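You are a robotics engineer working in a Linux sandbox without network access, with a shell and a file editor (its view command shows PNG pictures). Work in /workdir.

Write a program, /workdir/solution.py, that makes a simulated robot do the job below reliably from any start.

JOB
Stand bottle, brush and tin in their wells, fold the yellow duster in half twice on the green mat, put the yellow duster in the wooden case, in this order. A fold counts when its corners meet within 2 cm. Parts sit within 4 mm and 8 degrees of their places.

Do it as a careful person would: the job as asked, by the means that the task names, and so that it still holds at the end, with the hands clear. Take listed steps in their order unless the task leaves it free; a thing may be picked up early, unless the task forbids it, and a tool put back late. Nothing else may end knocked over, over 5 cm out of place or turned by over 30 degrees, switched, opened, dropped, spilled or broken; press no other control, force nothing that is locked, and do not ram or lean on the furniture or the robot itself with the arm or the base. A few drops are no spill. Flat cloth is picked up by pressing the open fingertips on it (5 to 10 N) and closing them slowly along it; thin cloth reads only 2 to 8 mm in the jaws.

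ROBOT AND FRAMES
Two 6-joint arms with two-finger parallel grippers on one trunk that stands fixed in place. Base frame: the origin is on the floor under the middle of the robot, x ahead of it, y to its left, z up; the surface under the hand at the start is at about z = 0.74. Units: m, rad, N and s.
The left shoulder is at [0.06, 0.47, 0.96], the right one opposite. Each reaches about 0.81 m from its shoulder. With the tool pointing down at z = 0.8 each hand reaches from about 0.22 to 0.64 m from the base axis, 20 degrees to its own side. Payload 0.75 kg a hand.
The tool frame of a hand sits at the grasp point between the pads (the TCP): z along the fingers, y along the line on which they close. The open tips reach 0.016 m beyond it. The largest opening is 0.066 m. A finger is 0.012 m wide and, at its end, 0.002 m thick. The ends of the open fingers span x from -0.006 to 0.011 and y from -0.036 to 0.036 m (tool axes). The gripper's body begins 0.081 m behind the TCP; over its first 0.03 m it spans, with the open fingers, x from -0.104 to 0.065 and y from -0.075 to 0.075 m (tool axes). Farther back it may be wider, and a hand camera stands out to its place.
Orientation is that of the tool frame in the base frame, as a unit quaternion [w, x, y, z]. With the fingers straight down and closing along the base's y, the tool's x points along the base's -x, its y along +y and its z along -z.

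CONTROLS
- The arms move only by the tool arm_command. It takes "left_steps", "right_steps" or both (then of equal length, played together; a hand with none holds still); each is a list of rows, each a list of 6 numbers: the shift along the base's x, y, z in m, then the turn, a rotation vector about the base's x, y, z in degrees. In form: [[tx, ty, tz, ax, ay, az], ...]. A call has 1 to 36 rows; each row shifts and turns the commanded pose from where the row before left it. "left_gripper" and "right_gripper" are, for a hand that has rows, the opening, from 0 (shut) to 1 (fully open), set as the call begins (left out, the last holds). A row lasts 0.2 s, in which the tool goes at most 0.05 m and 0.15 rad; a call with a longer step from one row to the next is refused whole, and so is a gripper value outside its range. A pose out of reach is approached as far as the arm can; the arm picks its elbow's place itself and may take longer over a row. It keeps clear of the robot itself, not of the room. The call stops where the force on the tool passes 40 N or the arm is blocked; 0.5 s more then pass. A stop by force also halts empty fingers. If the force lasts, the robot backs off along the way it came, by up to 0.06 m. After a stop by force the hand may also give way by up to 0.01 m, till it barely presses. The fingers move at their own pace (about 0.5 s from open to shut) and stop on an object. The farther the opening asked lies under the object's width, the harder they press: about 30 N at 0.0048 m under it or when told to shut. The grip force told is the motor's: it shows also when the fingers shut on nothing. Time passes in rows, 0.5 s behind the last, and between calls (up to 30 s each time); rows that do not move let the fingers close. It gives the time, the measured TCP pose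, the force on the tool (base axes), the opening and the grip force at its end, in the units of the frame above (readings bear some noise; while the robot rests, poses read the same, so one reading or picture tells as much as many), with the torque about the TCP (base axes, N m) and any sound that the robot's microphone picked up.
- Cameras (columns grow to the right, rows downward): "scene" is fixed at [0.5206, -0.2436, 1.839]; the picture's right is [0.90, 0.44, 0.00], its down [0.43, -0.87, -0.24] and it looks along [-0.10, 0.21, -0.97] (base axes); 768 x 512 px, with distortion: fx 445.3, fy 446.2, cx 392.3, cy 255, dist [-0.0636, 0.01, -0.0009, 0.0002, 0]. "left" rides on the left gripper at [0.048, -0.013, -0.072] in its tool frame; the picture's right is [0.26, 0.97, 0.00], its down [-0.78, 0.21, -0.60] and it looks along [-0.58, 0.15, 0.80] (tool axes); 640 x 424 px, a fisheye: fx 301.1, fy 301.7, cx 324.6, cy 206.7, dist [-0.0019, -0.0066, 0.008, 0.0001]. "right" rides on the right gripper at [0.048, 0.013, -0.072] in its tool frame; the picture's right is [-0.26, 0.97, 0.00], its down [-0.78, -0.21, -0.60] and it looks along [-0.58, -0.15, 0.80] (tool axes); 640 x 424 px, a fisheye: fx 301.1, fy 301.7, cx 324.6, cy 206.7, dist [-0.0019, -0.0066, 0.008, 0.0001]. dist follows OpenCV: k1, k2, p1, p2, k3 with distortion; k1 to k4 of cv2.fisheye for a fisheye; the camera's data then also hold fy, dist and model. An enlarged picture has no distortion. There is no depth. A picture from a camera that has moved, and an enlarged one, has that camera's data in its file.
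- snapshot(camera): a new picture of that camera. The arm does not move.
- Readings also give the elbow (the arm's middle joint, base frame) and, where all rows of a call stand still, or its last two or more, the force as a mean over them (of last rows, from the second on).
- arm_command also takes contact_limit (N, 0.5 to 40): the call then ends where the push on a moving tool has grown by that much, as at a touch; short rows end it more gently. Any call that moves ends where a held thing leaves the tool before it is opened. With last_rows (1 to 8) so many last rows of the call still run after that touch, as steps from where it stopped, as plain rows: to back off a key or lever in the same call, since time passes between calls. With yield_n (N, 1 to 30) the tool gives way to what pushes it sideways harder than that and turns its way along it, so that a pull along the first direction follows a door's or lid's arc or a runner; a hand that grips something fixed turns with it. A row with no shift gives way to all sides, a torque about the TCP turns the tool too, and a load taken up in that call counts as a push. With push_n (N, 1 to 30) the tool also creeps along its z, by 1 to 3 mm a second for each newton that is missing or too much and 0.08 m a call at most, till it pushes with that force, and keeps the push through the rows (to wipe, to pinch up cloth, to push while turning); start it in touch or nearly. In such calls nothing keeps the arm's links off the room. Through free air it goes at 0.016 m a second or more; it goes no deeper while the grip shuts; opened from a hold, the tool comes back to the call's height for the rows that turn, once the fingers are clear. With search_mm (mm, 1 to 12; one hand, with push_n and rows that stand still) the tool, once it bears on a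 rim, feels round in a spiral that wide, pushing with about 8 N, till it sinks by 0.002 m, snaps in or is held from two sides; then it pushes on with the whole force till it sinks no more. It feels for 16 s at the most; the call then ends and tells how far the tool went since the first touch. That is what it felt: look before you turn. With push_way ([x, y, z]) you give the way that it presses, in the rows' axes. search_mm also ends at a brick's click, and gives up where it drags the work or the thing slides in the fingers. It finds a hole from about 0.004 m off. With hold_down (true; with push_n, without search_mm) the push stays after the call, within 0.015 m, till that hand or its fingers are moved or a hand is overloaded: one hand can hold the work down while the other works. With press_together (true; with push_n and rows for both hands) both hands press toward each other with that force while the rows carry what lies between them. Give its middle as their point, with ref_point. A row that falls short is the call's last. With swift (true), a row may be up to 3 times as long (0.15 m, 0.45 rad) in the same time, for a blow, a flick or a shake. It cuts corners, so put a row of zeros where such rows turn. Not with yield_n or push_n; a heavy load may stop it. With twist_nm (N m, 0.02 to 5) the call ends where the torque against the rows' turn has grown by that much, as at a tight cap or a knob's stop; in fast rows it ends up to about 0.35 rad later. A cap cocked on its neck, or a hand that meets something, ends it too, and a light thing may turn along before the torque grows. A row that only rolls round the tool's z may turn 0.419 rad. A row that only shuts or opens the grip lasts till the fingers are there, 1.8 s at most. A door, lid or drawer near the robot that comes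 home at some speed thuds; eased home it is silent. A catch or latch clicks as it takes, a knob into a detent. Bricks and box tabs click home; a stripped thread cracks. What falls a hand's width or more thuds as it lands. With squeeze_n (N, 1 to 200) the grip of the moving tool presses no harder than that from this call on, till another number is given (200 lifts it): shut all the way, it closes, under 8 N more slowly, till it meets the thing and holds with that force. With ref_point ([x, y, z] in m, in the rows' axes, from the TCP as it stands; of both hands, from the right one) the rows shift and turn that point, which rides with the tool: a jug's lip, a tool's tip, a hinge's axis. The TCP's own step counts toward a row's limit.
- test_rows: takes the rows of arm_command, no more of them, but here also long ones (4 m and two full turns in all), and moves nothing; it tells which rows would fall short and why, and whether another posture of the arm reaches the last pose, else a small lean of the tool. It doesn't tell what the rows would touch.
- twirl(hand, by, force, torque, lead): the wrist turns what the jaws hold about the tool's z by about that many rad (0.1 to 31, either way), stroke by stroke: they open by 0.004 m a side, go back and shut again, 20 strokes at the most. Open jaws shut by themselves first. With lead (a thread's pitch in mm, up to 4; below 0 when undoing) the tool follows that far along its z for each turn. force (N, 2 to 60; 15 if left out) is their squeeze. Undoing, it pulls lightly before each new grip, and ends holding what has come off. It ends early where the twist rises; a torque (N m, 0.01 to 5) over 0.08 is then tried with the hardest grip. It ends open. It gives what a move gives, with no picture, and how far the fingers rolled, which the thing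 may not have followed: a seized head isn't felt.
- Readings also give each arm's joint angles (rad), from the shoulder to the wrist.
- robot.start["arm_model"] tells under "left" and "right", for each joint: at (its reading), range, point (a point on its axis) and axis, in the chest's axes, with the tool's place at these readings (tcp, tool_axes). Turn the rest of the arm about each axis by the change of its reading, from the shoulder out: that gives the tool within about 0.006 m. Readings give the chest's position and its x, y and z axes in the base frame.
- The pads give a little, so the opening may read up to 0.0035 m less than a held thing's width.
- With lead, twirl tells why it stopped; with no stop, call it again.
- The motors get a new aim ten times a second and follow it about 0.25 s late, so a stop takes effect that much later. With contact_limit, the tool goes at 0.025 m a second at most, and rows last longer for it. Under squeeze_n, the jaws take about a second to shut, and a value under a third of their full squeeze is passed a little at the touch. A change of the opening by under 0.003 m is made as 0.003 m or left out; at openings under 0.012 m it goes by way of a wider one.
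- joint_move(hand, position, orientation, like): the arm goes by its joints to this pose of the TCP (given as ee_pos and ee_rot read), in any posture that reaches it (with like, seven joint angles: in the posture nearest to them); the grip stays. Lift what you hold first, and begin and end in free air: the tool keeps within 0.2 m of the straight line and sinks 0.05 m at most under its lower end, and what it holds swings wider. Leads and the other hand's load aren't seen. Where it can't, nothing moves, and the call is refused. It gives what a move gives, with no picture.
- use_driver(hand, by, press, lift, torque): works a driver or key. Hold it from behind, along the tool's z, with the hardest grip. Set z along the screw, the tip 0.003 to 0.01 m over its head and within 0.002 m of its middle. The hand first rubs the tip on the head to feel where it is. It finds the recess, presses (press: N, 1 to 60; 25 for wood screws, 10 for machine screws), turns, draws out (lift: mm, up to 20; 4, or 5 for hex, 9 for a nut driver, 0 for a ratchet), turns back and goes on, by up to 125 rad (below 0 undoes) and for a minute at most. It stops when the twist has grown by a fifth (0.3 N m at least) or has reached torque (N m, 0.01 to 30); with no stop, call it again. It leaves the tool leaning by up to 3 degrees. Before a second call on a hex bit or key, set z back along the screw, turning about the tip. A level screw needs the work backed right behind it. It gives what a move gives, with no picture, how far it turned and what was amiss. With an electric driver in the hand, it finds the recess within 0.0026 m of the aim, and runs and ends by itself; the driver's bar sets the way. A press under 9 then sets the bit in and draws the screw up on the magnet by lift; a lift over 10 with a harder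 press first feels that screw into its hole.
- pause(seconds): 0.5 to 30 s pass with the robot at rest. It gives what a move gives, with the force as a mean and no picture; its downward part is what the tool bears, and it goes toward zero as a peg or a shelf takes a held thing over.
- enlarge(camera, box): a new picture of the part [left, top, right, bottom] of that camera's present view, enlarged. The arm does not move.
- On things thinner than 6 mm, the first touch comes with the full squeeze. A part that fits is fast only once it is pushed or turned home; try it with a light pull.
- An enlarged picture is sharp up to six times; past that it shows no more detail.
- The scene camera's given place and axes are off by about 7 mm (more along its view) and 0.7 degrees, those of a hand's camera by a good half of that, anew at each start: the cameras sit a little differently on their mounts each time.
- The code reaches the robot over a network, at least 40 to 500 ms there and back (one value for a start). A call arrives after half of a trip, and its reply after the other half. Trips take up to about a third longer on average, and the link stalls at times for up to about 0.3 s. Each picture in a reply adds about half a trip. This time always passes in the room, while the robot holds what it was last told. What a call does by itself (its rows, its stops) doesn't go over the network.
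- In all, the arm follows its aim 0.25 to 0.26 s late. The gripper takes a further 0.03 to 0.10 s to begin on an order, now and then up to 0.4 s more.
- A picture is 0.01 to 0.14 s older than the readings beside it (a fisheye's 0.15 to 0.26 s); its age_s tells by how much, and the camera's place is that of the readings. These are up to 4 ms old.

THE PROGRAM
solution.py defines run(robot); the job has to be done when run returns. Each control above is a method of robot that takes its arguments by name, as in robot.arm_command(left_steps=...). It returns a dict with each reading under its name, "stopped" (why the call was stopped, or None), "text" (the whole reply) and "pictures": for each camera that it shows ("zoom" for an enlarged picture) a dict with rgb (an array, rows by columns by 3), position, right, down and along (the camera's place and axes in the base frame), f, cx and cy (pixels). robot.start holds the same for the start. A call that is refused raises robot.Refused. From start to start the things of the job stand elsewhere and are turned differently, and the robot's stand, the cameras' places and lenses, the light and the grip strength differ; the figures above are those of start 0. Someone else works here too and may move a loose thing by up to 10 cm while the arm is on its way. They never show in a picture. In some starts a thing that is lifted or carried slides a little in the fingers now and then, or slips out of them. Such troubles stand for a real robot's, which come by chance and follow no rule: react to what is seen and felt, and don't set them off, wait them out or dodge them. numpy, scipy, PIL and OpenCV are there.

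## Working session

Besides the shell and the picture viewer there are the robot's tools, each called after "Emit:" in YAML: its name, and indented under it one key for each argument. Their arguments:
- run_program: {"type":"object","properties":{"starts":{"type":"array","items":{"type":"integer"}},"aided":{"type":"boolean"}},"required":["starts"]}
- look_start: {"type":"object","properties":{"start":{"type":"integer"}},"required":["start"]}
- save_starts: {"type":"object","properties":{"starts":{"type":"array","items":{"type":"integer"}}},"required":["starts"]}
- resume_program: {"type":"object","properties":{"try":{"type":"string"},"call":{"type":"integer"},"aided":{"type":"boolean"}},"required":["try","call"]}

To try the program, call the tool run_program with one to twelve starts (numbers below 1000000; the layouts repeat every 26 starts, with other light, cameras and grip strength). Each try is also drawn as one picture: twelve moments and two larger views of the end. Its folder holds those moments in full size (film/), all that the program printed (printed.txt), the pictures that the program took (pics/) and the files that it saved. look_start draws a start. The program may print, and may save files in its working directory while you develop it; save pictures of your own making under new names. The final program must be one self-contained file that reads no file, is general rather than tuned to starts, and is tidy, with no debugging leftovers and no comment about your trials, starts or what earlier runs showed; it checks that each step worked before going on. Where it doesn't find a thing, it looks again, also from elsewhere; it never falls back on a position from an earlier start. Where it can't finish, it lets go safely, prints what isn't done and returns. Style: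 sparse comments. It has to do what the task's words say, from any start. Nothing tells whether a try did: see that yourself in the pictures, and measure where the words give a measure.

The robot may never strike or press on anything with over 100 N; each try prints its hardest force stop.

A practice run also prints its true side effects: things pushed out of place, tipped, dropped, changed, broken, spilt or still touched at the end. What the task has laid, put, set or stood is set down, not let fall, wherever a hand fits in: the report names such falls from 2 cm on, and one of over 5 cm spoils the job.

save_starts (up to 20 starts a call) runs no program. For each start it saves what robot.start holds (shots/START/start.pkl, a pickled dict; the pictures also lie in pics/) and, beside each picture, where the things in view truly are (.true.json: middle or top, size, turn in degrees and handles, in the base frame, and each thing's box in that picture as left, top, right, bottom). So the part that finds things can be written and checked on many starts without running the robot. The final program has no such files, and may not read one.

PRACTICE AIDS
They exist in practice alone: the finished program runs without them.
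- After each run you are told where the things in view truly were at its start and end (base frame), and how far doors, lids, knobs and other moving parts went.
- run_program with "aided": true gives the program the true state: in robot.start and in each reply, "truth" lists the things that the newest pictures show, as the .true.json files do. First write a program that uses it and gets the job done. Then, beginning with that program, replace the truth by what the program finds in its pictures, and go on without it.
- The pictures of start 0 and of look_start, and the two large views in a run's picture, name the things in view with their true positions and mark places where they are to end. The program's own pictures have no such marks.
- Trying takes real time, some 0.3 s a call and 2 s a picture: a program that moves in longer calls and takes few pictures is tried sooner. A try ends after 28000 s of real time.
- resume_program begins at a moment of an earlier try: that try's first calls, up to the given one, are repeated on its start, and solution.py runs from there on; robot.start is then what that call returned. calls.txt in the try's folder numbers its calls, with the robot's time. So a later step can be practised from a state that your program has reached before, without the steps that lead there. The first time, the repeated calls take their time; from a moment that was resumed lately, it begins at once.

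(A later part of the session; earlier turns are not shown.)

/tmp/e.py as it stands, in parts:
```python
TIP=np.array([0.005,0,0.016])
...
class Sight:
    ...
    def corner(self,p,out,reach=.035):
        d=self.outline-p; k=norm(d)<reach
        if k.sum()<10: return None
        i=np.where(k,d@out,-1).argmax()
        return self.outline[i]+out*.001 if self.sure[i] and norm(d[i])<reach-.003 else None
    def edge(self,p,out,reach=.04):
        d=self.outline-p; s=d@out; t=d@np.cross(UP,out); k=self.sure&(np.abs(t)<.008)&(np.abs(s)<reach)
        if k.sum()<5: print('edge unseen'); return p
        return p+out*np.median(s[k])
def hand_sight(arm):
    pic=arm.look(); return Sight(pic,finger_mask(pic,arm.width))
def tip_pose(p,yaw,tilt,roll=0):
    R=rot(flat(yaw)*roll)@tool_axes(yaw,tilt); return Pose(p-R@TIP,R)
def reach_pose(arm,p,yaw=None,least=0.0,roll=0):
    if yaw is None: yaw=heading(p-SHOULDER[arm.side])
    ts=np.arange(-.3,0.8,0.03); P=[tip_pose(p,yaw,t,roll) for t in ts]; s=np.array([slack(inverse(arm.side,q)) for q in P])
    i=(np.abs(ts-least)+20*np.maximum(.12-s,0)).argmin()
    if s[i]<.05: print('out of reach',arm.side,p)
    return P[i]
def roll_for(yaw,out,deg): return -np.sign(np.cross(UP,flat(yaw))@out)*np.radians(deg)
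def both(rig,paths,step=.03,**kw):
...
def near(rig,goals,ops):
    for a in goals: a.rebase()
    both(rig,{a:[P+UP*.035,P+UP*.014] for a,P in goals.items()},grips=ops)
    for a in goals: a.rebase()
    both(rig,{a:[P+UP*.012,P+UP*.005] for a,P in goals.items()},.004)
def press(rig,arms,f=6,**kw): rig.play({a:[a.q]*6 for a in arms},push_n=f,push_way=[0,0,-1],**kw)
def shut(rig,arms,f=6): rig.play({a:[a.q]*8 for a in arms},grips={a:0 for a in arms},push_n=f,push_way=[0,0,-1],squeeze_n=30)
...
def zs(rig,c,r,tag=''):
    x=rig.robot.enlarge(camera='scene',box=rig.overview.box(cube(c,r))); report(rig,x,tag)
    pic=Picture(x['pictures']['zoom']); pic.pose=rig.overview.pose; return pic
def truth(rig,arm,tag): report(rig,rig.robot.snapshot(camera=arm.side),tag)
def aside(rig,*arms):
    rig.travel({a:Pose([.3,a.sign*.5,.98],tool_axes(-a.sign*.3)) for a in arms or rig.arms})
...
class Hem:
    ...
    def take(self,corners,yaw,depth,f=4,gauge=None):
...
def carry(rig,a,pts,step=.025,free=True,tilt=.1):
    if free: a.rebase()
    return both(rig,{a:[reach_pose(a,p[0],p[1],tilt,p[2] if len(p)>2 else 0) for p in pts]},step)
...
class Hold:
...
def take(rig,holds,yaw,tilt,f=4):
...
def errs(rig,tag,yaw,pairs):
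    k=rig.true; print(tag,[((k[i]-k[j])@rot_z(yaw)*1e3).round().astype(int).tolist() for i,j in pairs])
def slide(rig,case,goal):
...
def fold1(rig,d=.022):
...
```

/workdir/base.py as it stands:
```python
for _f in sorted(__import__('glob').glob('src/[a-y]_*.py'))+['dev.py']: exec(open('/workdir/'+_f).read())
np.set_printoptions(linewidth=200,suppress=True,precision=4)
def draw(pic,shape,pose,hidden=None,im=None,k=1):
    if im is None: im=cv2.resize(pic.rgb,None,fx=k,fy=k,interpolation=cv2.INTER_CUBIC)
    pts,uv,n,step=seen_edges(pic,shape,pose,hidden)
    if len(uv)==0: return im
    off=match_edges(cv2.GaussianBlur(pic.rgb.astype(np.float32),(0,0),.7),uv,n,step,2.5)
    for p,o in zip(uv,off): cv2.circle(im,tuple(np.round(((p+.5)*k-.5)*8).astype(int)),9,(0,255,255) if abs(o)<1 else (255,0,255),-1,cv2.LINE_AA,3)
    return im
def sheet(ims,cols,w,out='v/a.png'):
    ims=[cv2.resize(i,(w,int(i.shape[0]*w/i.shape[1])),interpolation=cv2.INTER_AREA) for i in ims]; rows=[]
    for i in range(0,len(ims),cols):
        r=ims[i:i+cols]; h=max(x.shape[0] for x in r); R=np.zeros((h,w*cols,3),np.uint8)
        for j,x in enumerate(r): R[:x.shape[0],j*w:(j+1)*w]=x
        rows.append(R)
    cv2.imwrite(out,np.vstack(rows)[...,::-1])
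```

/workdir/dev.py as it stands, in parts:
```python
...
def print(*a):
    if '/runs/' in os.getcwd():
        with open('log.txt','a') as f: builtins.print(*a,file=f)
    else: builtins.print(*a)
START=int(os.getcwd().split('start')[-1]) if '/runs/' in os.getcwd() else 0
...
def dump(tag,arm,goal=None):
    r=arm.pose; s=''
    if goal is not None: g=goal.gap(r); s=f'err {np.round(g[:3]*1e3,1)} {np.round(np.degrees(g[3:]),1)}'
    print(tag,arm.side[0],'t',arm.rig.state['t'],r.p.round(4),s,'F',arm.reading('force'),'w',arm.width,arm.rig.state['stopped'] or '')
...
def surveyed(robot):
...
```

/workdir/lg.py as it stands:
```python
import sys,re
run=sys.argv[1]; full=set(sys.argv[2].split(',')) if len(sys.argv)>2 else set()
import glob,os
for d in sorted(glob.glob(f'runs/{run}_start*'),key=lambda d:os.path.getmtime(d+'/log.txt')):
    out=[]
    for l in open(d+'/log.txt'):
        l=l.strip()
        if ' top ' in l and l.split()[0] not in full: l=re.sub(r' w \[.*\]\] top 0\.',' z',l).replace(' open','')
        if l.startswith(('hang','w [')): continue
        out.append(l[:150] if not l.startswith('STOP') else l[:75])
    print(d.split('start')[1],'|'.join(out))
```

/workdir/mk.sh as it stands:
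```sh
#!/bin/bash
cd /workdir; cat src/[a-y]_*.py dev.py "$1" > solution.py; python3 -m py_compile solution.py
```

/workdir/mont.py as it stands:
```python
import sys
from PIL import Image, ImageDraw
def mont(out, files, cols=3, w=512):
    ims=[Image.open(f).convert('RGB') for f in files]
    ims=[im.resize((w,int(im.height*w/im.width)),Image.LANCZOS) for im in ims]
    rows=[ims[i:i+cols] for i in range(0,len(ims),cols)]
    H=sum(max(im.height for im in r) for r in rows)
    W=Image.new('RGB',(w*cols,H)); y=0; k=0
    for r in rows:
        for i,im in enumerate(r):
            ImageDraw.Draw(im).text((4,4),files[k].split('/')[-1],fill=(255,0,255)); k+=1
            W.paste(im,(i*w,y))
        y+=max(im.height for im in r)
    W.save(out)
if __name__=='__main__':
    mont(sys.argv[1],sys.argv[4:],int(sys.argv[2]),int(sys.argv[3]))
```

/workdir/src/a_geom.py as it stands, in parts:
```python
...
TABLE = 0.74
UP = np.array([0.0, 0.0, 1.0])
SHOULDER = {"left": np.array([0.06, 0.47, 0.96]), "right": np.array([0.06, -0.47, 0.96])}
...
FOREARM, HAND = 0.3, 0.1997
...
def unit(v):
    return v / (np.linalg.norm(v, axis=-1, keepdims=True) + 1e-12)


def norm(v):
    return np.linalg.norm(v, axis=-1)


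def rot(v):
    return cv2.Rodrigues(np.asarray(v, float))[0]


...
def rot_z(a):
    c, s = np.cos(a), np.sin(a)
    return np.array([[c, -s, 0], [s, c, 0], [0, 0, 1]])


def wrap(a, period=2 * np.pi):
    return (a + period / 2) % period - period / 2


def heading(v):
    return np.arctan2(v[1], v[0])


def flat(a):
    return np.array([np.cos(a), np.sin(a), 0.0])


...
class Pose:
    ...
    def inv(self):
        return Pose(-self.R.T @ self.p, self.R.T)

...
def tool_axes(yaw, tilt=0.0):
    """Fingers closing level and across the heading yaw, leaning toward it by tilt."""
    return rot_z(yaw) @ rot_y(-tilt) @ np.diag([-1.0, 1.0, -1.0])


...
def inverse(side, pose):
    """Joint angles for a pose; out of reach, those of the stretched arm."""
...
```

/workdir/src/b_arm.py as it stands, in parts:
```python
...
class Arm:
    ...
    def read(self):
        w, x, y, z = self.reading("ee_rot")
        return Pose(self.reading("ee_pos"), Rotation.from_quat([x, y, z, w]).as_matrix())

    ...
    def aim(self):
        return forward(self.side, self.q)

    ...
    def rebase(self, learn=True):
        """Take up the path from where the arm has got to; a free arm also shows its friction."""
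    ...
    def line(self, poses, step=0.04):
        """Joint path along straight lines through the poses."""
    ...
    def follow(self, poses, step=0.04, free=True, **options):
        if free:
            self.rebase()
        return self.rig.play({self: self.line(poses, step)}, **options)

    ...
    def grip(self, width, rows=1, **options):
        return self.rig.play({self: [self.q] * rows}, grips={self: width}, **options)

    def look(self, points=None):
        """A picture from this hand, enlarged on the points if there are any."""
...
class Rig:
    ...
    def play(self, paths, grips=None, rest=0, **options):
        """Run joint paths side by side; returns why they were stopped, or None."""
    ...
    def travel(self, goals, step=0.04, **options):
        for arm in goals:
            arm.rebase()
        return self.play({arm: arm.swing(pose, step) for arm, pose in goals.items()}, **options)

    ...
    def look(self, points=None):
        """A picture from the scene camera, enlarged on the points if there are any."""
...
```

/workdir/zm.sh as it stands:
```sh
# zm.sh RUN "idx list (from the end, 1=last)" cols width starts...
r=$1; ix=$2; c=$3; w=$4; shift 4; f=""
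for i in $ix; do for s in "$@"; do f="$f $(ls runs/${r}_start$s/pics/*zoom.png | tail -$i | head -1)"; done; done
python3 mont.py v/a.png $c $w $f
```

```bash
cd /workdir; cat t20.py | cut -c1-260 | head -40; echo; cat t23.py | cut -c1-260 | head -20; ./zm.sh 024 "4" 4 400 22 8 2 34; ls runs/024_start22/pics | tail -30 | tr '\n' ' '
```

```text
exec(open('base.py').read()); exec(open('cl2.py').read())
from scipy.optimize import differential_evolution as de
BOX=[([-.04,-.075,-.15],[.04,.075,-.081]),([-.104,-.028,-.16],[0,.028,-.081]),([0,-.015,-.11],[.065,.025,-.065]),([-.017,-.05,-.081],[.035,.05,-.03]),([-.006,-.02,-.03],[.012,.02,.016]),([-.04,-.04,-.24],[.04,.04,-.15])]
LO,HI=np.array(BOX).transpose(1,0,2)
PTS=np.vstack([np.stack(np.meshgrid(*[np.linspace(a,b,5) for a,b in zip(*bx)]),-1).reshape(-1,3) for bx in BOX])
def clear(P,Q):
    d=[]
    for a,b in((P,Q),(Q,P)):
        p=((b.inv()@a)@PTS)[:,None]
        g=np.maximum(LO-p,p-HI); d.append(norm(np.maximum(g,0)).min()-2e-4*(g.max(-1)<0).sum())
    return min(d)
def lp(p,h,lx,ly):
    R=rot([-ly,lx,0])@tool_axes(h); return Pose(np.array(p)-R@TIP,R)
def parts(P,Q):
    s=[slack(inverse('left',P)),slack(inverse('right',Q))]; w=np.vstack([P@PTS[:375],Q@PTS[:375]])
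    return clear(P,Q),min(s),w[:,2].min()-TABLE,np.maximum(w[:,0]-.18,w[:,2]-.83).min()
def score(P,Q):
    c,s,g,st=parts(P,Q); return -min(c,.05)+max(0,.13-s)*.3+2*max(0,.033-g)+2*max(0,.02-st)
def opt(tag,pl,pr,hl,hr,scoop=None,dh=.8):
    def mk(x):
        a,b=x[:3].copy(),x[3:].copy()
        if scoop=='L': a[1:]=-flat(a[0])[:2]*a[1]
        if scoop=='R': b[1:]=-flat(b[0])[:2]*b[1]
        return a,b
    def f(x):
        a,b=mk(x); return score(lp(pl,*a),lp(pr,*b))+.004*(a[1:]@a[1:]+b[1:]@b[1:])+.004*((a[0]-hl)**2+(b[0]-hr)**2)
    d=[.2 if scoop==k else dh for k in 'LR']
    r=de(f,[(hl-d[0],hl+d[0]),(-.8,.8),(-.8,.8),(hr-d[1],hr+d[1]),(-.8,.8),(-.8,.8)],popsize=8,maxiter=40,seed=1,polish=False); a,b=mk(r.x)
    print(tag,'L',a.round(2),'R',b.round(2),np.round(parts(lp(pl,*a),lp(pr,*b)),3))
if __name__=='__main__':
  T=TABLE; q=np.pi/4
  for x in (.31,):
    opt('Lscoops',[x,-.04,T],[x+.1,-.04,T+.015],-q,q,'L')
    opt('Rscoops',[x,-.04,T+.015],[x+.1,-.04,T],-q,q,'R')
    for tag,y,z in (('low',-.03,.012),('hang',.05,.3),('drape',-.19,.12)): opt(tag,[x,y,T+z],[x+.1,y,T+z],-q,q)
  print('along x')
  u=flat(-.87); v=flat(.7); m=np.array([.37,-.03,T])
  opt('Lscoops',m+v*.05,m-v*.05+UP*.015,-.87-q,-.87+q,'L'); opt('Rscoops',m+v*.05+UP*.015,m-v*.05,-.87-q,-.87+q,'R')
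  for tag,x,z in (('low',.32,.012),('hang',.26,.3),('drape',.49,.12)): opt(tag,[x,.0,T+z],[x,-.1,T+z],-q,q)

import sys
src=open('t20.py').read().split("if __name__")[0].replace('np.linspace(a,b,5)','np.linspace(a,b,4)').replace('PTS[:375]','PTS[:192]'); exec(src)
def cem(f,x0,sd,it=28,n=70):
    rng=np.random.default_rng(0); m=np.array(x0,float); sd=np.array(sd,float); best=(f(m),m)
    for i in range(it):
        xs=m+sd*rng.standard_normal((n,len(m))); fs=np.array([f(x) for x in xs]); o=fs.argsort()
        if fs[o[0]]<best[0]: best=(fs[o[0]],xs[o[0]])
        e=xs[o[:12]]; sd=.7*sd+.3*np.sqrt(((e-m)**2).mean(0)); m=e.mean(0)
    return best
def case(tag,S0,va,far,hl,hr):
    v=flat(va); s=flat(va+np.pi/2); S0=np.r_[S0,TABLE]; i=.016
    a=S0+(s+v)*i; b=S0+s*(.289-i)+v*i
    h0,h1=va+np.pi/4,va-np.pi/4
    if not far: a,b,h0,h1=b,a,h1,h0
    h0+=hl; h1+=hl; w=v*(.126-2*i)
    def poses(x):
        L=[np.r_[h0,-flat(h0)[:2]*x[0]],np.r_[h0,x[1:3]],np.r_[(h0+h1)/2,x[3:5]],np.r_[h1,x[5:7]]]
        R=[np.r_[x[7],-flat(x[7])[:2]*x[8]],np.r_[x[7],x[9:11]],x[11:14],x[14:17]]
        m=(a+b)/2+UP*.125; P=[a,a+UP*.015,m,b+UP*.01]
        out=[(lp(a,*L[0]),lp(a+w+UP*.015,*R[1])),(None,lp(a+w,*R[0]))]
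015_left.json 015_left.png 016_right.json 016_right.png 027_left.json 027_left.png 029_zoom.json 029_zoom.png 032_left.json 032_left.png 033_right.json 033_right.png 044_zoom.json 044_zoom.png 047_left.json 047_left.png 057_right.json 057_right.png 071_zoom.json 071_zoom.png 073_left.json 073_left.png 087_zoom.json 087_zoom.png 090_left.json 090_left.png 096_left.json 096_left.png 104_zoom.json 104_zoom.png bash: ./zm.sh: Permission denied
```

View /workdir/v/a.png

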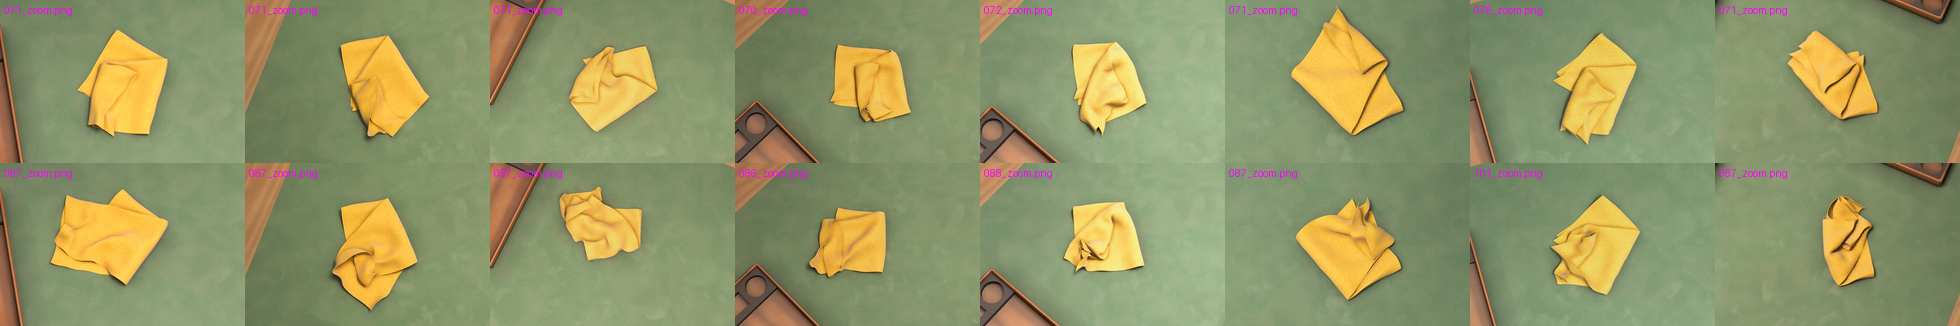

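```bash
cd /workdir; python3 mont.py v/a.png 3 520 runs/024_start22/pics/044_zoom.png runs/024_start22/pics/047_left.png runs/024_start22/pics/057_right.png
```

```text
(no output)
```

View /workdir/v/a.png

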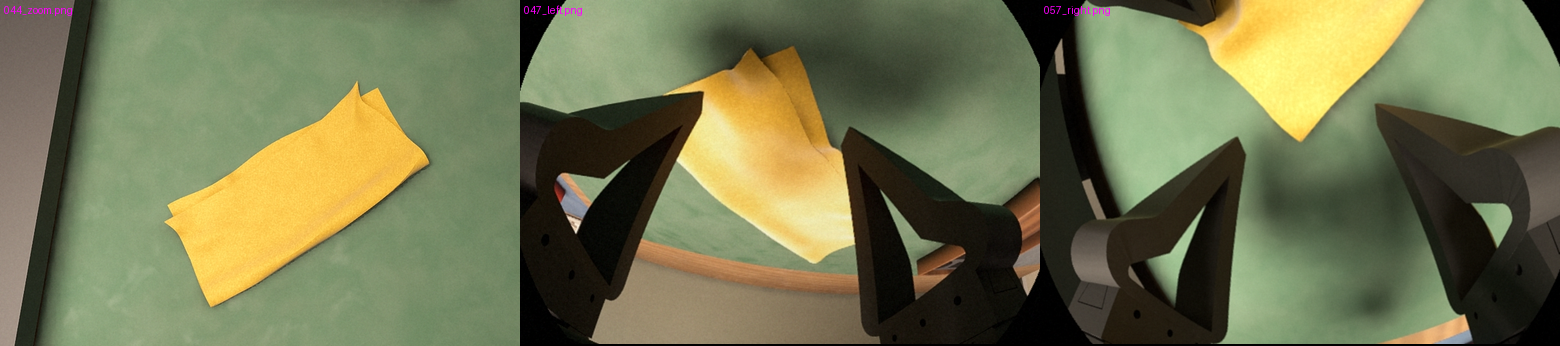

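```bash
cd /workdir; cut -c1-250 e12.py; echo ====; cut -c1-250 e13.py; ls runs | cut -c1-3 | uniq -c | tail -12 | tr '\n' ' '; python3 lg.py 021 | cut -c1-330
```

```text
def run(robot):
    rig,case=surveyed(robot); L,R=rig.arms
    V=[2,8,10,3,13,22,28,34,36,29,39,48].index(START)%6; print('variant',V)
    A,B,C,D=k=Sight(zs(rig,[.5,-.15,TABLE],[.3,.35,0],'')).quad(); gauge=(k-rig.true).mean(0)*[1,1,0]
    yaw=heading(D-A+C-B); H=Hem(rig,[.15,.15]); mid=H.take([A,B],yaw,.016,4)
    o=np.array([.33,-.15,TABLE]); H.fold(mid,yaw,o,0,.253,lambda k:(k[3],k[2]),gauge,V)
    A,B,C,D=Sight(zs(rig,o+X*.06,[.12,.2,0],'FOLD1')).quad(); u=unit(A+D-B-C); n=norm(A+D-B-C)/2; yaw=heading(u)-np.pi/2; fw=flat(yaw); d=.018; i=d*.707
    if V in (0,1):
        a=R; h=yaw+np.pi/4; p=corner_scoop(rig,a,B,h,d); q=A+flat(yaw-np.pi/4)*d; h2=h-V*np.pi/2
    elif V in (2,3):
        a=R; h=h2=yaw; t=[.5,.3][V-2]; p=edge_scoop(rig,a,B+(C-B)*t,u); q=A+(D-A)*t-u*.012
    if V<4:
        print('w',a.width); m=(p+q)/2
        carry(rig,a,[(p+UP*.02,h)],.008,False)
        carry(rig,a,[(p+u*.04+UP*.07,h),(m+UP*.13,(h+h2)/2)]); truth(rig,a,''); carry(rig,a,[(q-u*.04+UP*.075,h2),(q+UP*.03,h2)]); truth(rig,a,'over')
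        carry(rig,a,[(q+UP*.009,h2)],.008); truth(rig,a,'down')
    else:
        a=L
        if V==4: h=h2=yaw-np.pi/4; p=corner_scoop(rig,a,A,h,d)
        else: h=h2=yaw; p=edge_scoop(rig,a,(A+D)/2,-u)
        print('w',a.width); carry(rig,a,[(p+UP*.02,h)],.008,False); o=np.array([.36,.02,TABLE]); n=.28+(V==4)*.015
        carry(rig,a,[(p-u*.06+UP*.17,h),(o+Y*.02+UP*(n+.02),h)]); robot.pause(seconds=1); truth(rig,a,'hang')
        carry(rig,a,[(o+Y*.01+UP*n,h),(o-Y*.15+UP*.125,h)],.02); zs(rig,o-Y*.06,[.15,.15,0],'draped')
        q=at_height(rig.true[1:3].mean(0)+gauge,TABLE)+(flat(h)*d if V==4 else X*.063-Y*.012)
        carry(rig,a,[(q-Y*.1+UP*.11,h),(q-Y*.02+UP*.04,h),(q+UP*.009,h)],.015); truth(rig,a,'down')
    a.grip(.045,4); carry(rig,a,[(q+UP*.07,h2)],.012); aside(rig)
    A,B,C,D=Sight(zs(rig,at_height(q,TABLE)+X*.04-Y*.06,[.13,.13,0],'FOLD2')).quad()
    h=heading(C-A); a=L; p=corner_scoop(rig,a,A,h,.022); print('w',a.width); carry(rig,a,[(p+UP*.02,h)],.008,False)
    o=np.array([.33,0,TABLE]); g=flat(-np.pi/4); n=.175
    carry(rig,a,[(p+g*.05+UP*.12,h),(o+g*n+UP*(n+.03),-np.pi/4)]); robot.pause(seconds=1); truth(rig,a,'hang')
    carry(rig,a,[(o+g*(n-.01)+UP*n,-np.pi/4),(o+g*.02+UP*.04,-np.pi/4),(o+UP*.008,-np.pi/4)],.02)
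    a.grip(.05,4); carry(rig,a,[(o+UP*.07,-np.pi/4)],.012); aside(rig); zs(rig,o+g*.08,[.13,.13,0],'CASE')
====
def run(robot):
    rig,case=surveyed(robot); L,R=rig.arms; q=np.pi/4
    V=[2,8,10,3,13,22,28,34,36,29,39,48].index(START); d=[.018,.022][V%2]; rel=V//2%2; print('variant',d,rel)
    A,B,C,D=k=Sight(zs(rig,[.5,-.15,TABLE],[.3,.35,0],'')).quad(); gauge=(k-rig.true).mean(0)*[1,1,0]
    T=lambda i: at_height(rig.true[i].reshape(-1,3).mean(0)+gauge,TABLE)
    yaw=heading(D-A+C-B); H=[Hold(L,A,-q,-q,[-.1,.1],d),Hold(R,B,q,q,[-.1,-.1],d)]; take(rig,H,yaw,.15)
    P=Pair(rig,H,yaw); y=np.radians(-12); o=np.array([.33,-.16,TABLE]); P.drape(yaw,o,y,.253-d*.7); zs(rig,o+X*.06,[.2,.2,.05],'')
    m=T([2,3]); y=heading(np.cross(T(3)-T(2),UP)); u=flat(y)
    P.go([(m+u*.09+UP*.09,y),(m+u*.025+UP*.04,y)],.015); truth(rig,L,''); R.look()
    P.go([(T([2,3])+UP*.02,y)],.01)
    for h,i in zip(H,(3,2)): let_go(rig,h,T(i),y,rel)
    aside(rig); A,B,C,D=Sight(zs(rig,o+X*.06,[.12,.2,0],'FOLD1')).quad(); errs(rig,'e1',y,[(0,3),(1,2)]); yaw=heading(B+C-A-D)
    H=[Hold(L,A,q,.63,[-.1,-.55],d),Hold(R,D,-q,1.95,[.45,.45],d)]
    take(rig,H[1:],yaw,.1); both(rig,{R:[H[1].pose(H[1].corner+UP*.015,yaw)]},.008)
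    take(rig,H[:1],yaw,.45); P=Pair(rig,H,yaw,.002); y=np.radians(-108); o=np.array([.42,-.025,TABLE]); P.drape(yaw,o,y,.289-d*.7); zs(rig,o-Y*.06,[.17,.17,0],'draped')
    u=flat(y); mid=lambda: T([1,2])-rot_z(y)@P.off[0]; m=mid()
    P.go([(m+u*.1+UP*.1,y),(m+u*.025+UP*.045,y)],.015); truth(rig,L,''); R.look()
    P.go([(mid()+UP*.025,y)],.01); truth(rig,L,'down')
    let_go(rig,H[1],mid()+rot_z(y)@P.off[1],y,0,.008); aside(rig,R); H[0].lean*=.3; let_go(rig,H[0],T([1,2]),y,rel,.006); aside(rig,L)
    A,B,C,D=Sight(zs(rig,o-Y*.06,[.12,.12,0],'FOLD2')).quad(); errs(rig,'e2',y,[(0,1),(3,1),(2,1)]); yaw=heading(B+C-A-D)
    h=Hold(L,A,q,q,[0,0],.026); take(rig,[h],yaw,.1); P=Pair(rig,[h],yaw,0); g=flat(-q); o=np.array([.32,0,TABLE]); n=.17; y=-2*q
    P.go([(P.mid+UP*.02,yaw)],.008,False); print('w',L.width)
    P.go([(P.mid+g*.05+UP*.12,yaw),(o+g*(n+.02)+UP*(n+.03),y)]); robot.pause(seconds=1); truth(rig,L,'hang')
    P.go([(o+g*n+UP*n,y),(o+g*(n-.07)+UP*(n-.04),y),(o+g*.02+UP*.04,y)],.02); let_go(rig,h,o,y,0,.006); aside(rig,L); zs(rig,o+g*.08,[.13,.13,0],'CASE')
      1 013       6 014       1 015      12 016      12 017       9 018      12 019       8 020       9 021       6 022       8 023       8 024 22 variant True 1|wall l t 12.8 [0.474 0.267 0.763] err [-9.7  2.  -6.4] [-0.2  1.  -0.2] F [-1.4, -1.2, 5.7] w 0.0046|None|FOLD1 z76 0.52 AD 18 BC 9 max 290|e1 [[-14, -11, 3], [8, 1, 4]]|strip [ 0.307 -0.092  0.74 ] -0.11933144112880523|unseen left|w 0.0 0.0022|w 0.0 0.0022|end l t 104.8 [0.517 0.069 0.76 ] err [ -4.9  -1.4 -10
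29 variant False 1|wall l t 12.7 [0.485 0.265 0.768] err [-1.7  0.2 -1.2] [0.3 0.1 0. ] F [2.7, -1.4, 7.4] w 0.0046|None|FOLD1 z758 0.54 AD 10 BC 11 max 286|e1 [[-7, -7, 3], [8, 6, 4]]|strip [ 0.304 -0.085  0.74 ] -0.05038781720343022|unseen left|w 0.0 0.0023|w 0.0 0.0023|end l t 109.4 [0.517 0.093 0.765] err [ 2.7  3.  -4.8] [-
3 variant False 1|wall l t 12.8 [0.484 0.264 0.771] err [-2.6  0.2  1.6] [0.2 0.  0.2] F [3.4, -1.5, 7.9] w 0.0046|None|FOLD1 z759 0.54 AD 4 BC 13 max 290|e1 [[-2, -2, 3], [10, 6, 6]]|strip [ 0.319 -0.097  0.74 ] -0.045591074039388224|unseen left|w 0.0 0.0026|w 0.0 0.0026|end l t 107.6 [0.529 0.082 0.767] err [-2.2  0.5 -2. ] [-
28 variant False 0|wall l t 12.5 [0.464 0.311 0.772] err [ 0.6 -0.8  2.8] [ 0.  -0.8 -0. ] F [-3.3, 1.4, 5.6] w 0.0046|None|FOLD1 z76 0.52 AD 5 BC 11 max 280|e1 [[1, 3, 4], [5, 4, 8]]|strip [ 0.319 -0.112  0.74 ] 0.1475347679536978|out of reach left [ 0.341 -0.109  0.74 ]|unseen left|out of reach left [ 0.341 -0.109  0.74 ]|w 0.
13 variant True 0|wall l t 13.7 [0.483 0.266 0.768] err [-2.7  0.8 -1.4] [0.1 0.3 0.2] F [1.1, -0.8, 5.1] w 0.0046|None|FOLD1 z759 0.54 AD 5 BC 9 max 288|e1 [[-4, -3, 2], [6, 7, 2]]|strip [ 0.317 -0.099  0.74 ] -0.02075404044624074|out of reach left [ 0.339 -0.099  0.74 ]|unseen left|out of reach left [ 0.339 -0.099  0.74 ]|w 0.
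2 variant False 0|wall l t 12.2 [0.462 0.31  0.77 ] err [-3.3  0.4  1.1] [ 0.  -0.1 -0. ] F [2.0, -0.8, 7.8] w 0.0047|None|FOLD1 z76 0.53 AD 9 BC 15 max 284|e1 [[-5, -7, 4], [15, -1, 2]]|strip [ 0.305 -0.114  0.74 ] 0.07904289417859267|out of reach left [ 0.327 -0.112  0.74 ]|out of reach left [ 0.345 -0.128  0.74 ]|w 0.0 0.0023
36 variant True 0|wall l t 13.0 [0.45  0.32  0.765] err [-8.9  0.4 -4.2] [0.1 1.  0.2] F [2.6, -2.4, 8.1] w 0.0047|None|FOLD1 z761 0.52 AD 18 BC 5 max 287|e1 [[-16, -9, 2], [-3, 5, 1]]|strip [ 0.296 -0.071  0.74 ] -0.06623588267823421|w 0.0023 0.0027|w 0.0027 0.0027|end l t 121.2 [0.502 0.095 0.764] err [-2.9 -4.3 -6.3] [-1.8  1
10 variant True 0|wall l t 12.4 [0.445 0.319 0.761] err [-13.4   0.   -8. ] [ 0.3  1.5 -0. ] F [-1.6, -0.6, 8.1] w 0.0048|None|FOLD1 z756 0.52 AD 5 BC 12 max 276|e1 [[1, 3, 4], [11, -1, 3]]|strip [ 0.301 -0.096  0.74 ] 0.02999100485687789|out of reach left [ 0.323 -0.095  0.74 ]|unseen left|out of reach left [ 0.323 -0.095  0.74
8 variant True 1|wall l t 12.4 [0.458 0.311 0.767] err [-5.9 -0.2 -2.1] [0.1 0.1 0.6] F [0.6, 1.0, 5.3] w 0.0047|None|out of reach left [ 0.432 -0.208  0.83 ] -0.25|out of reach left [ 0.462 -0.151  0.78 ] 0.07|out of reach left [ 0.474 -0.128  0.76 ] 0.1|STOP stopped in row 11 (left hand): the force on the tool passed its limit
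```

```bash
cd /workdir; chmod +x zm.sh; cat > cl5.py <<'E'
BOX=np.array([([-.04,-.075,-.15],[.04,.075,-.081]),([-.104,-.028,-.16],[0,.028,-.081]),([0,-.015,-.11],[.065,.025,-.065]),([-.017,-.05,-.081],[.035,.05,-.03]),([-.006,-.02,-.03],[.012,.02,.016]),([-.04,-.04,-.24],[.04,.04,-.15])])
SKIN=np.vstack([np.stack(np.meshgrid(*[np.linspace(a,b,3) for a,b in zip(*bx)]),-1).reshape(-1,3) for bx in BOX])
def clearances(P,Q):
    out=[]
    for a,b in((P,Q),(Q,P)):
        p=((b.inv()@a)@SKIN)[:,None]; g=np.maximum(BOX[:,0]-p,p-BOX[:,1])
        out.append((norm(np.maximum(g,0))+np.minimum(g.max(-1),0)).reshape(6,-1).min(1))
    return np.concatenate(out)
def margins(q): return np.array([q[2]-.45,2.95-q[2],q[4]-.28,2.15-q[4],2.9-abs(q[3]),2.9-abs(q[5]),1.25-q[1]])
def leant(p,h,x):
    R=rot([-x[2],x[1],0])@tool_axes(h+x[0]); return Pose(p-R@TIP,R)
def plan(points,heads,first,verbose=False):
    """points: n x 2 x 3, heads: n x 2, first: 2 x 3"""
    n=len(points); points=np.array(points); heads=np.broadcast_to(heads,(n,2))
    def local(i,x):
        P=[leant(points[i,j],heads[i,j],x[3*j:3*j+3]) for j in (0,1)]; w=np.vstack([p@SKIN[:81] for p in P])
        m=np.concatenate([margins(inverse(s,p)) for s,p in zip(SHOULDER,P)])
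        return np.r_[25*np.maximum(.04-clearances(*P),0),5*np.maximum(.14-m,0),40*max(0,TABLE+.03-w[:,2].min()),40*max(0,.02-np.maximum(w[:,0]-.18,w[:,2]-.83).min()),x*[.25,.08,.08,.25,.08,.08]]
    D=np.kron(np.eye(n)-np.eye(n,k=-1),np.eye(6))*.25; b=np.r_[np.ravel(first),np.zeros(6*n-6)]*.25
    def f(x): return np.r_[np.concatenate([local(i,y) for i,y in enumerate(x.reshape(n,6))]),D@x-b]
    def jac(x):
        from scipy.linalg import block_diag
        out=[]
        for i,y in enumerate(x.reshape(n,6)):
            r=local(i,y); out.append(np.array([(local(i,y+e*1e-3)-r)*1e3 for e in np.eye(6)]).T)
        return np.vstack([block_diag(*out),D])
    x=least_squares(f,np.tile(np.ravel(first),n),jac,max_nfev=30).x.reshape(n,2,3)
    P=[[leant(points[i,j],heads[i,j],x[i,j]) for j in (0,1)] for i in range(n)]
    if verbose:
        for i in range(n): print(points[i,0].round(2),x[i].ravel().round(2),round(clearances(*P[i]).min(),3),[round(margins(inverse(s,p)).min(),2) for s,p in zip(SHOULDER,P[i])])
    return x
class Duo:
    def __init__(self,rig,tips,heads,yaw,keys,slack=0):
        self.rig=rig; self.keys=np.array(keys,float); self.heads=np.array(heads)-yaw; d=(tips[1]-tips[0])*[1,1,0]; self.span=(d-unit(d)*slack)@rot_z(yaw)
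    def go(self,pts,step=.025,free=True,verbose=False):
        rig=self.rig; P=[[p,p+rot_z(y)@self.span] for p,y in pts]; H=[self.heads+y for p,y in pts]
        x=plan(P,H,self.keys,verbose); self.keys=x[-1]
        if rig is None: return
        if free: [a.rebase() for a in rig.arms]
        return both(rig,{a:[leant(P[i][j],H[i][j],x[i,j]) for i in range(len(P))] for j,a in enumerate(rig.arms)},step)
def edge_take(rig,a,E,inward,h,outer,inner,f,roll,tilt=0,steps=5,roll_end=None):
    op=outer+inner; roll_end=roll if roll_end is None else roll_end
    at=lambda t:reach_pose(a,E+inward*(inner-op*(1-t)/2),h,tilt,roll_for(h,-inward,roll+(roll_end-roll)*t))
    near(rig,{a:at(0)},{a:op}); press(rig,[a],f); z=a.aim.p[2]-at(0).p[2]
    for t in np.linspace(0,1,steps+1)[1:]:
        rig.play({a:a.line([at(t)+UP*z],.01)*2},grips={a:op*(1-t)},push_n=f,push_way=[0,0,-1],squeeze_n=200)
    a.grip(0,2); dump('etake',a,at(1)); return E+inward*inner
def take_head(rig,k,d=.021):
    L,R=rig.arms; q=np.pi/4; S1,S0,F0,F1=k; s=unit(S1-S0+F1-F0); v=np.cross(s,UP); dy=heading(v)+q
    h=Hold(L,S0,q,q,[0,0],d); take(rig,[h],heading(v),.25,6); pl=h.corner+unit(s+v)*h.depth
    both(rig,{L:[leant(pl+UP*.008,dy,[0,-.25,.42])]},.008)
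    g=unit(s-v); pr=F0+g*.017; P=tip_pose(pr,dy-2*q,-.42); rig.travel({R:P+UP*.05-g*.04},grips={R:.058}); R.follow([P+UP*.04],rest=1)
    k=hand_sight(R).corner(F0,-g,.045); pr=(F0 if k is None else k)+g*.017
    P=tip_pose(pr,dy-2*q,-.42); near(rig,{R:P},{}); press(rig,[R],5); shut(rig,[R],5)
    both(rig,{R:[leant(pr+UP*.012,dy-2*q,[0,0,-.47])]},.008); print('w',L.width,R.width,'span',norm(pl-pr))
    return pl,pr,s,v,dy
def drape_path(S,s,y,V):
    n=.273; at=lambda a,z:(S+s*a+UP*z,y)
    up=[at(.03,.04),at(.07,.12),at(.07,.2),at(.02,n),at(-.06,n+.025)]
    mid=[[at(-.06,n),at(0,n-.025),at(.08,n-.03),at(.15,n-.035),at(.22,.18),at(.25,.125)],
         [at(-.06,n),at(0,n-.05),at(.08,n-.07),at(.16,n-.08),at(.22,.16),at(.26,.12)],
         [at(-.06,n),at(0,n-.04),at(.06,.17),at(.12,.11),at(.2,.09),at(.28,.09),at(.27,.12)]][V]
    return up,mid
E
cat > /tmp/t.py <<'E'
exec(open('base.py').read())
for f in '2345': exec(open(f'cl{f}.py').read())
import time
S=np.array([.28,-.065,TABLE]); s=flat(.785); v=flat(-.785); S=S+v*.015
d=Duo(None,[S,S+v*.098],[0,-1.57],.785,[[0,-.25,.42],[0,0,-.47]])
up,mid=drape_path(S,s,.785,2); t=time.time()
d.go(up,verbose=True); d.go(mid,verbose=True); d.go([(S+s*a+UP*z,.785) for a,z in ((.18,.1),(.1,.04),(.08,.01))],verbose=True); print(time.time()-t)
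E
python3 /tmp/t.py
```

```text
[ 0.31 -0.05  0.78] [ 0.   -0.24  0.41  0.02  0.01 -0.46] 0.04 [np.float64(0.2), np.float64(0.3)]
[ 0.34 -0.03  0.86] [ 0.01 -0.23  0.41  0.02  0.01 -0.45] 0.04 [np.float64(0.36), np.float64(0.55)]
[ 0.34 -0.03  0.94] [ 0.01 -0.23  0.41  0.02  0.01 -0.45] 0.04 [np.float64(0.58), np.float64(0.75)]
[ 0.3  -0.06  1.01] [ 0.01 -0.23  0.41  0.03  0.01 -0.45] 0.04 [np.float64(0.63), np.float64(0.81)]
[ 0.25 -0.12  1.04] [ 0.01 -0.23  0.41  0.03  0.01 -0.45] 0.04 [np.float64(0.22), np.float64(0.83)]
[ 0.25 -0.12  1.01] [ 0.01 -0.23  0.41  0.03  0.02 -0.45] 0.04 [np.float64(0.35), np.float64(0.87)]
[ 0.29 -0.08  0.97] [ 0.01 -0.23  0.41  0.03  0.02 -0.44] 0.04 [np.float64(0.7), np.float64(0.78)]
[ 0.33 -0.03  0.91] [ 0.01 -0.23  0.42  0.03  0.02 -0.43] 0.04 [np.float64(0.48), np.float64(0.68)]
[0.38 0.01 0.85] [ 0.01 -0.25  0.45  0.03 -0.   -0.39] 0.04 [np.float64(0.25), np.float64(0.61)]
[0.43 0.07 0.83] [ 0.01 -0.27  0.51  0.04 -0.05 -0.28] 0.04 [np.float64(0.14), np.float64(0.14)]
[0.49 0.12 0.83] [ 0.01 -0.32  0.64  0.08 -0.08 -0.09] 0.04 [np.float64(0.14), np.float64(-0.25)]
[0.48 0.12 0.86] [ 0.01 -0.34  0.64  0.06 -0.11 -0.1 ] 0.04 [np.float64(0.15), np.float64(-0.25)]
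[0.42 0.05 0.84] [-0.01 -0.21  0.67  0.01 -0.06 -0.14] 0.04 [np.float64(0.15), np.float64(0.14)]
[ 0.36 -0.    0.78] [-0.02 -0.07  0.7  -0.02  0.01 -0.17] 0.04 [np.float64(0.14), np.float64(0.49)]
[ 0.35 -0.02  0.75] [-0.02 -0.04  0.73 -0.01  0.01 -0.15] 0.04 [np.float64(0.14), np.float64(0.48)]
0.715071439743042
```

```bash
cd /workdir; python3 - <<'E'
s=open('cl5.py').read()
s=s.replace("def margins(q): return np.array([q[2]-.45,","def margins(side,P):\n    q=inverse(side,P); return np.array([20*(.6011-norm(P@[0,0,-HAND]-SHOULDER[side])),").replace("margins(inverse(s,p))","margins(s,p)").replace("[round(margins(s,p).min(),2) for s,p in zip(SHOULDER,P[i])]","np.array([margins(s,p).min() for s,p in zip(SHOULDER,P[i])]).round(2)")
open('cl5.py','w').write(s)
E
cat > /tmp/t.py <<'E'
exec(open('base.py').read())
for f in '2345': exec(open(f'cl{f}.py').read())
for y in (.785,.35):
  S=np.array([.28,-.065,TABLE]); s=flat(.785); v=flat(-.785); S=S+v*.015
  d=Duo(None,[S,S+v*.098],[0,-1.57],.785,[[0,-.25,.42],[0,0,-.47]])
  up,_=drape_path(S,s,.785,2); S=np.array([.29,-.075 if y>.5 else -.03,TABLE]); s=flat(y); u2,mid=drape_path(S,s,y,2); 
  d.go(up[:3]+u2[3:]); d.go(mid,verbose=True); d.go([(S+s*a+UP*z,y) for a,z in ((.18,.1),(.1,.04),(.08,.01))],verbose=True)
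E
python3 /tmp/t.py
```

```text
[ 0.25 -0.12  1.01] [ 0.02 -0.31  0.41  0.05 -0.07 -0.4 ] 0.04 [0.59 0.8 ]
[ 0.29 -0.08  0.97] [ 0.03 -0.42  0.41  0.06 -0.16 -0.36] 0.04 [0.63 0.65]
[ 0.33 -0.03  0.91] [ 0.03 -0.57  0.4   0.07 -0.24 -0.33] 0.04 [0.35 0.46]
[0.37 0.01 0.85] [ 0.03 -0.77  0.38  0.09 -0.32 -0.29] 0.04 [0.23 0.36]
[0.43 0.07 0.83] [-0.01 -0.96  0.36  0.11 -0.38 -0.32] 0.04 [0.14 0.44]
[0.49 0.12 0.83] [ 0.06 -1.11  0.59  0.1  -0.55 -0.35] 0.04 [0.14 0.14]
[0.48 0.12 0.86] [ 0.02 -0.75  0.82  0.1  -0.55 -0.3 ] 0.04 [0.14 0.14]
[0.42 0.05 0.84] [-0.09 -0.76  0.69  0.13 -0.57 -0.3 ] 0.04 [0.14 0.21]
[ 0.36 -0.    0.78] [-0.23 -0.67  0.77  0.36 -0.72 -0.28] 0.034 [0.14 0.12]
[ 0.35 -0.02  0.75] [-0.53 -0.64  0.44  0.62 -0.67 -0.48] 0.034 [0.12 0.1 ]
[ 0.23 -0.05  1.01] [-0.01 -0.2   0.43  0.01 -0.01 -0.45] 0.04 [0.77 0.18]
[ 0.29 -0.03  0.97] [-0.01 -0.16  0.46  0.02 -0.03 -0.43] 0.04 [0.62 0.28]
[ 0.35 -0.01  0.91] [-0.   -0.12  0.49  0.02 -0.08 -0.4 ] 0.04 [0.48 0.35]
[0.4  0.01 0.85] [ 0.   -0.09  0.51  0.03 -0.15 -0.37] 0.04 [0.42 0.36]
[0.48 0.04 0.83] [ 0.01 -0.06  0.51  0.02 -0.22 -0.34] 0.04 [0.5 0.3]
[0.55 0.07 0.83] [ 0.   -0.05  0.51  0.01 -0.3  -0.34] 0.041 [0.29 0.14]
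[0.54 0.06 0.86] [ 0.   -0.04  0.51  0.01 -0.3  -0.31] 0.04 [0.35 0.14]
[0.46 0.03 0.84] [ 0.01 -0.03  0.52  0.02 -0.26 -0.3 ] 0.04 [0.53 0.22]
[0.38 0.   0.78] [ 0.01 -0.02  0.53  0.03 -0.23 -0.29] 0.04 [0.32 0.18]
[ 0.37 -0.    0.75] [ 0.01 -0.02  0.54  0.03 -0.21 -0.27] 0.04 [0.23 0.14]
```

```bash
cd /workdir; cat >> cl5.py <<'E'
def carry_edge(rig,T,e1,e2,home,lat,inner,f,roll,roll_end):
    L=rig.left; k=np.array([T(i) for i in range(4)]); m=k.mean(0); d1,d2=(k-m)@e1,(k-m)@e2
    if np.ptp(d1)>.045 or np.ptp(d2)>.045: return
    E=m+e1*d1.min()+e2*(d2.max()+lat); h=wrap(heading(e1)+np.pi/2+.9,np.pi)-.9
    rig.travel({L:reach_pose(L,E+e1*.02,h)+UP*.05},grips={L:.06},rest=1); L.look()
    p=edge_take(rig,L,E,e1,h,.009,inner,f,roll,0,5,roll_end); L.look()
    dg=unit(e1+e2); turn=wrap(-np.pi/4-heading(dg)); n=.165; g=flat(-np.pi/4); o=home+[-.092,.065,.005]+rot_z(turn)@(p-m)
    carry(rig,L,[(p+UP*.03,h)],.008,False,0); truth(rig,L,''); print('z',((rig.true[:,2]-TABLE)*1e3).round()); L.look()
    t=h+turn; carry(rig,L,[(p+dg*.03+UP*.12,h),(p+UP*(n+.05),h),(o+g*(n-.02)+UP*(n+.05),t)],.02,True,0); truth(rig,L,'hang2')
    carry(rig,L,[(o+g*(n-.03)+UP*(n-.01),t),(o+g*(n-.09)+UP*(n-.05),t),(o+g*.02+UP*.04,t),(o+UP*.008,t)],.02,True,0); L.look()
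    out=-rot_z(turn)@e1
    for w in (.012,.025,.04): L.follow([reach_pose(L,o+UP*.008+out*w/2,t)],.01,grips={L:w})
    L.look(); L.follow([L.aim+UP*.07],.015); aside(rig,L); zs(rig,home+[-.02,0,0],[.12,.12,0],'CASE')
E
cat > e17.py <<'E'
def run(robot):
    rig,case=surveyed(robot); L,R=rig.arms; q=np.pi/4
    V=[2,8,10,3,13,22,28,34,36,29,39,48].index(START); print('variant',V)
    home=np.array([.46,.33,TABLE]); slide(rig,case,home); aside(rig)
    k,T=fold1(rig)
    if V<9:
        pl,pr,s,v,dy=take_head(rig,k); y0=heading(s)
        d=Duo(rig,[pl,pr],[dy,dy-2*q],y0,[[0,-.25,.42],[0,0,-.47]],[.002,.01,-.005][V//3])
        up,_=drape_path(pl,s,y0,0); y=.35; S=np.array([.29,-.03,TABLE]); s=flat(y); v=flat(y-2*q); u2,mid=drape_path(S,s,y,V%3)
        d.go(up[:3]+u2[3:]); robot.pause(seconds=1); truth(rig,L,''); errs(rig,'hang',y,[(1,2),(0,3)]); print('tail',((rig.true[0]-rig.true[3])@rot_z(y)*1e3).round())
        d.go(mid[:4],.02); truth(rig,L,''); errs(rig,'comb',y,[(0,3)]); d.go(mid[4:],.02); zs(rig,S+s*.12+v*.05,[.14,.14,0],''); errs(rig,'draped',y,[(0,3),(1,2)])
        g=lambda: T([0,3])+unit(s+v)*.019; m=g()
        d.go([(m+s*.1+UP*.1,y),(m+s*.03+UP*.045,y)],.015); truth(rig,L,''); d.go([(g()+UP*.025,y),(g()+UP*.008,y)],.01); truth(rig,L,''); errs(rig,'down',y,[(0,3),(1,3),(2,3)]); print('w',L.width,R.width)
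        rig.play({a:[a.q]*4 for a in rig.arms},grips={L:.05,R:.04},squeeze_n=200)
        both(rig,{a:[a.aim-a.aim.R[:,2]*.015+UP*.01,a.aim-a.aim.R[:,2]*.05+UP*.03] for a in rig.arms},.012); aside(rig)
        zs(rig,m+(s+v)*.05,[.1,.1,0],'FOLD2'); errs(rig,'e2',y,[(0,3),(1,3),(2,3)]); e1=s
    else:
        S1,S0,F0,F1=k; s=unit(S1-S0+F1-F0); v=np.cross(s,UP); h=heading(v); inner=[.026,.036,.046][V-9]; E=S0+unit(F0-S0)*.055
        rig.travel({L:reach_pose(L,E+s*.015,h)+UP*.05},grips={L:.05},rest=1); E=hand_sight(L).edge(E,-s)
        p=edge_take(rig,L,E,s,h,.009,inner,6,3,0,5,6); L.look(); carry(rig,L,[(p+UP*.015,h)],.008,False,0); b=S1+v*.055-s*(inner-.005)
        carry(rig,L,[(p+(b-p)*(1-np.cos(t*np.pi))/2+UP*(.014+.095*np.sin(t*np.pi)),h) for t in np.linspace(0,1,9)[1:]],.015,True,0); L.look()
        L.grip(.03,3); L.look(); L.follow([L.aim+s*.06,L.aim+s*.07+UP*.05],.01); aside(rig)
        zs(rig,S1+(v-s)*.06,[.1,.1,0],'FOLD2'); errs(rig,'e2',heading(s),[(0,3),(1,3),(2,3)]); e1=-s
    carry_edge(rig,T,e1,v,home,.016,[.035,.046][V%2],6,3,8)
E
cat cl2.py cl3.py cl4.py cl5.py e17.py > /tmp/e.py && ./mk.sh /tmp/e.py
```

```text
(no output)
```

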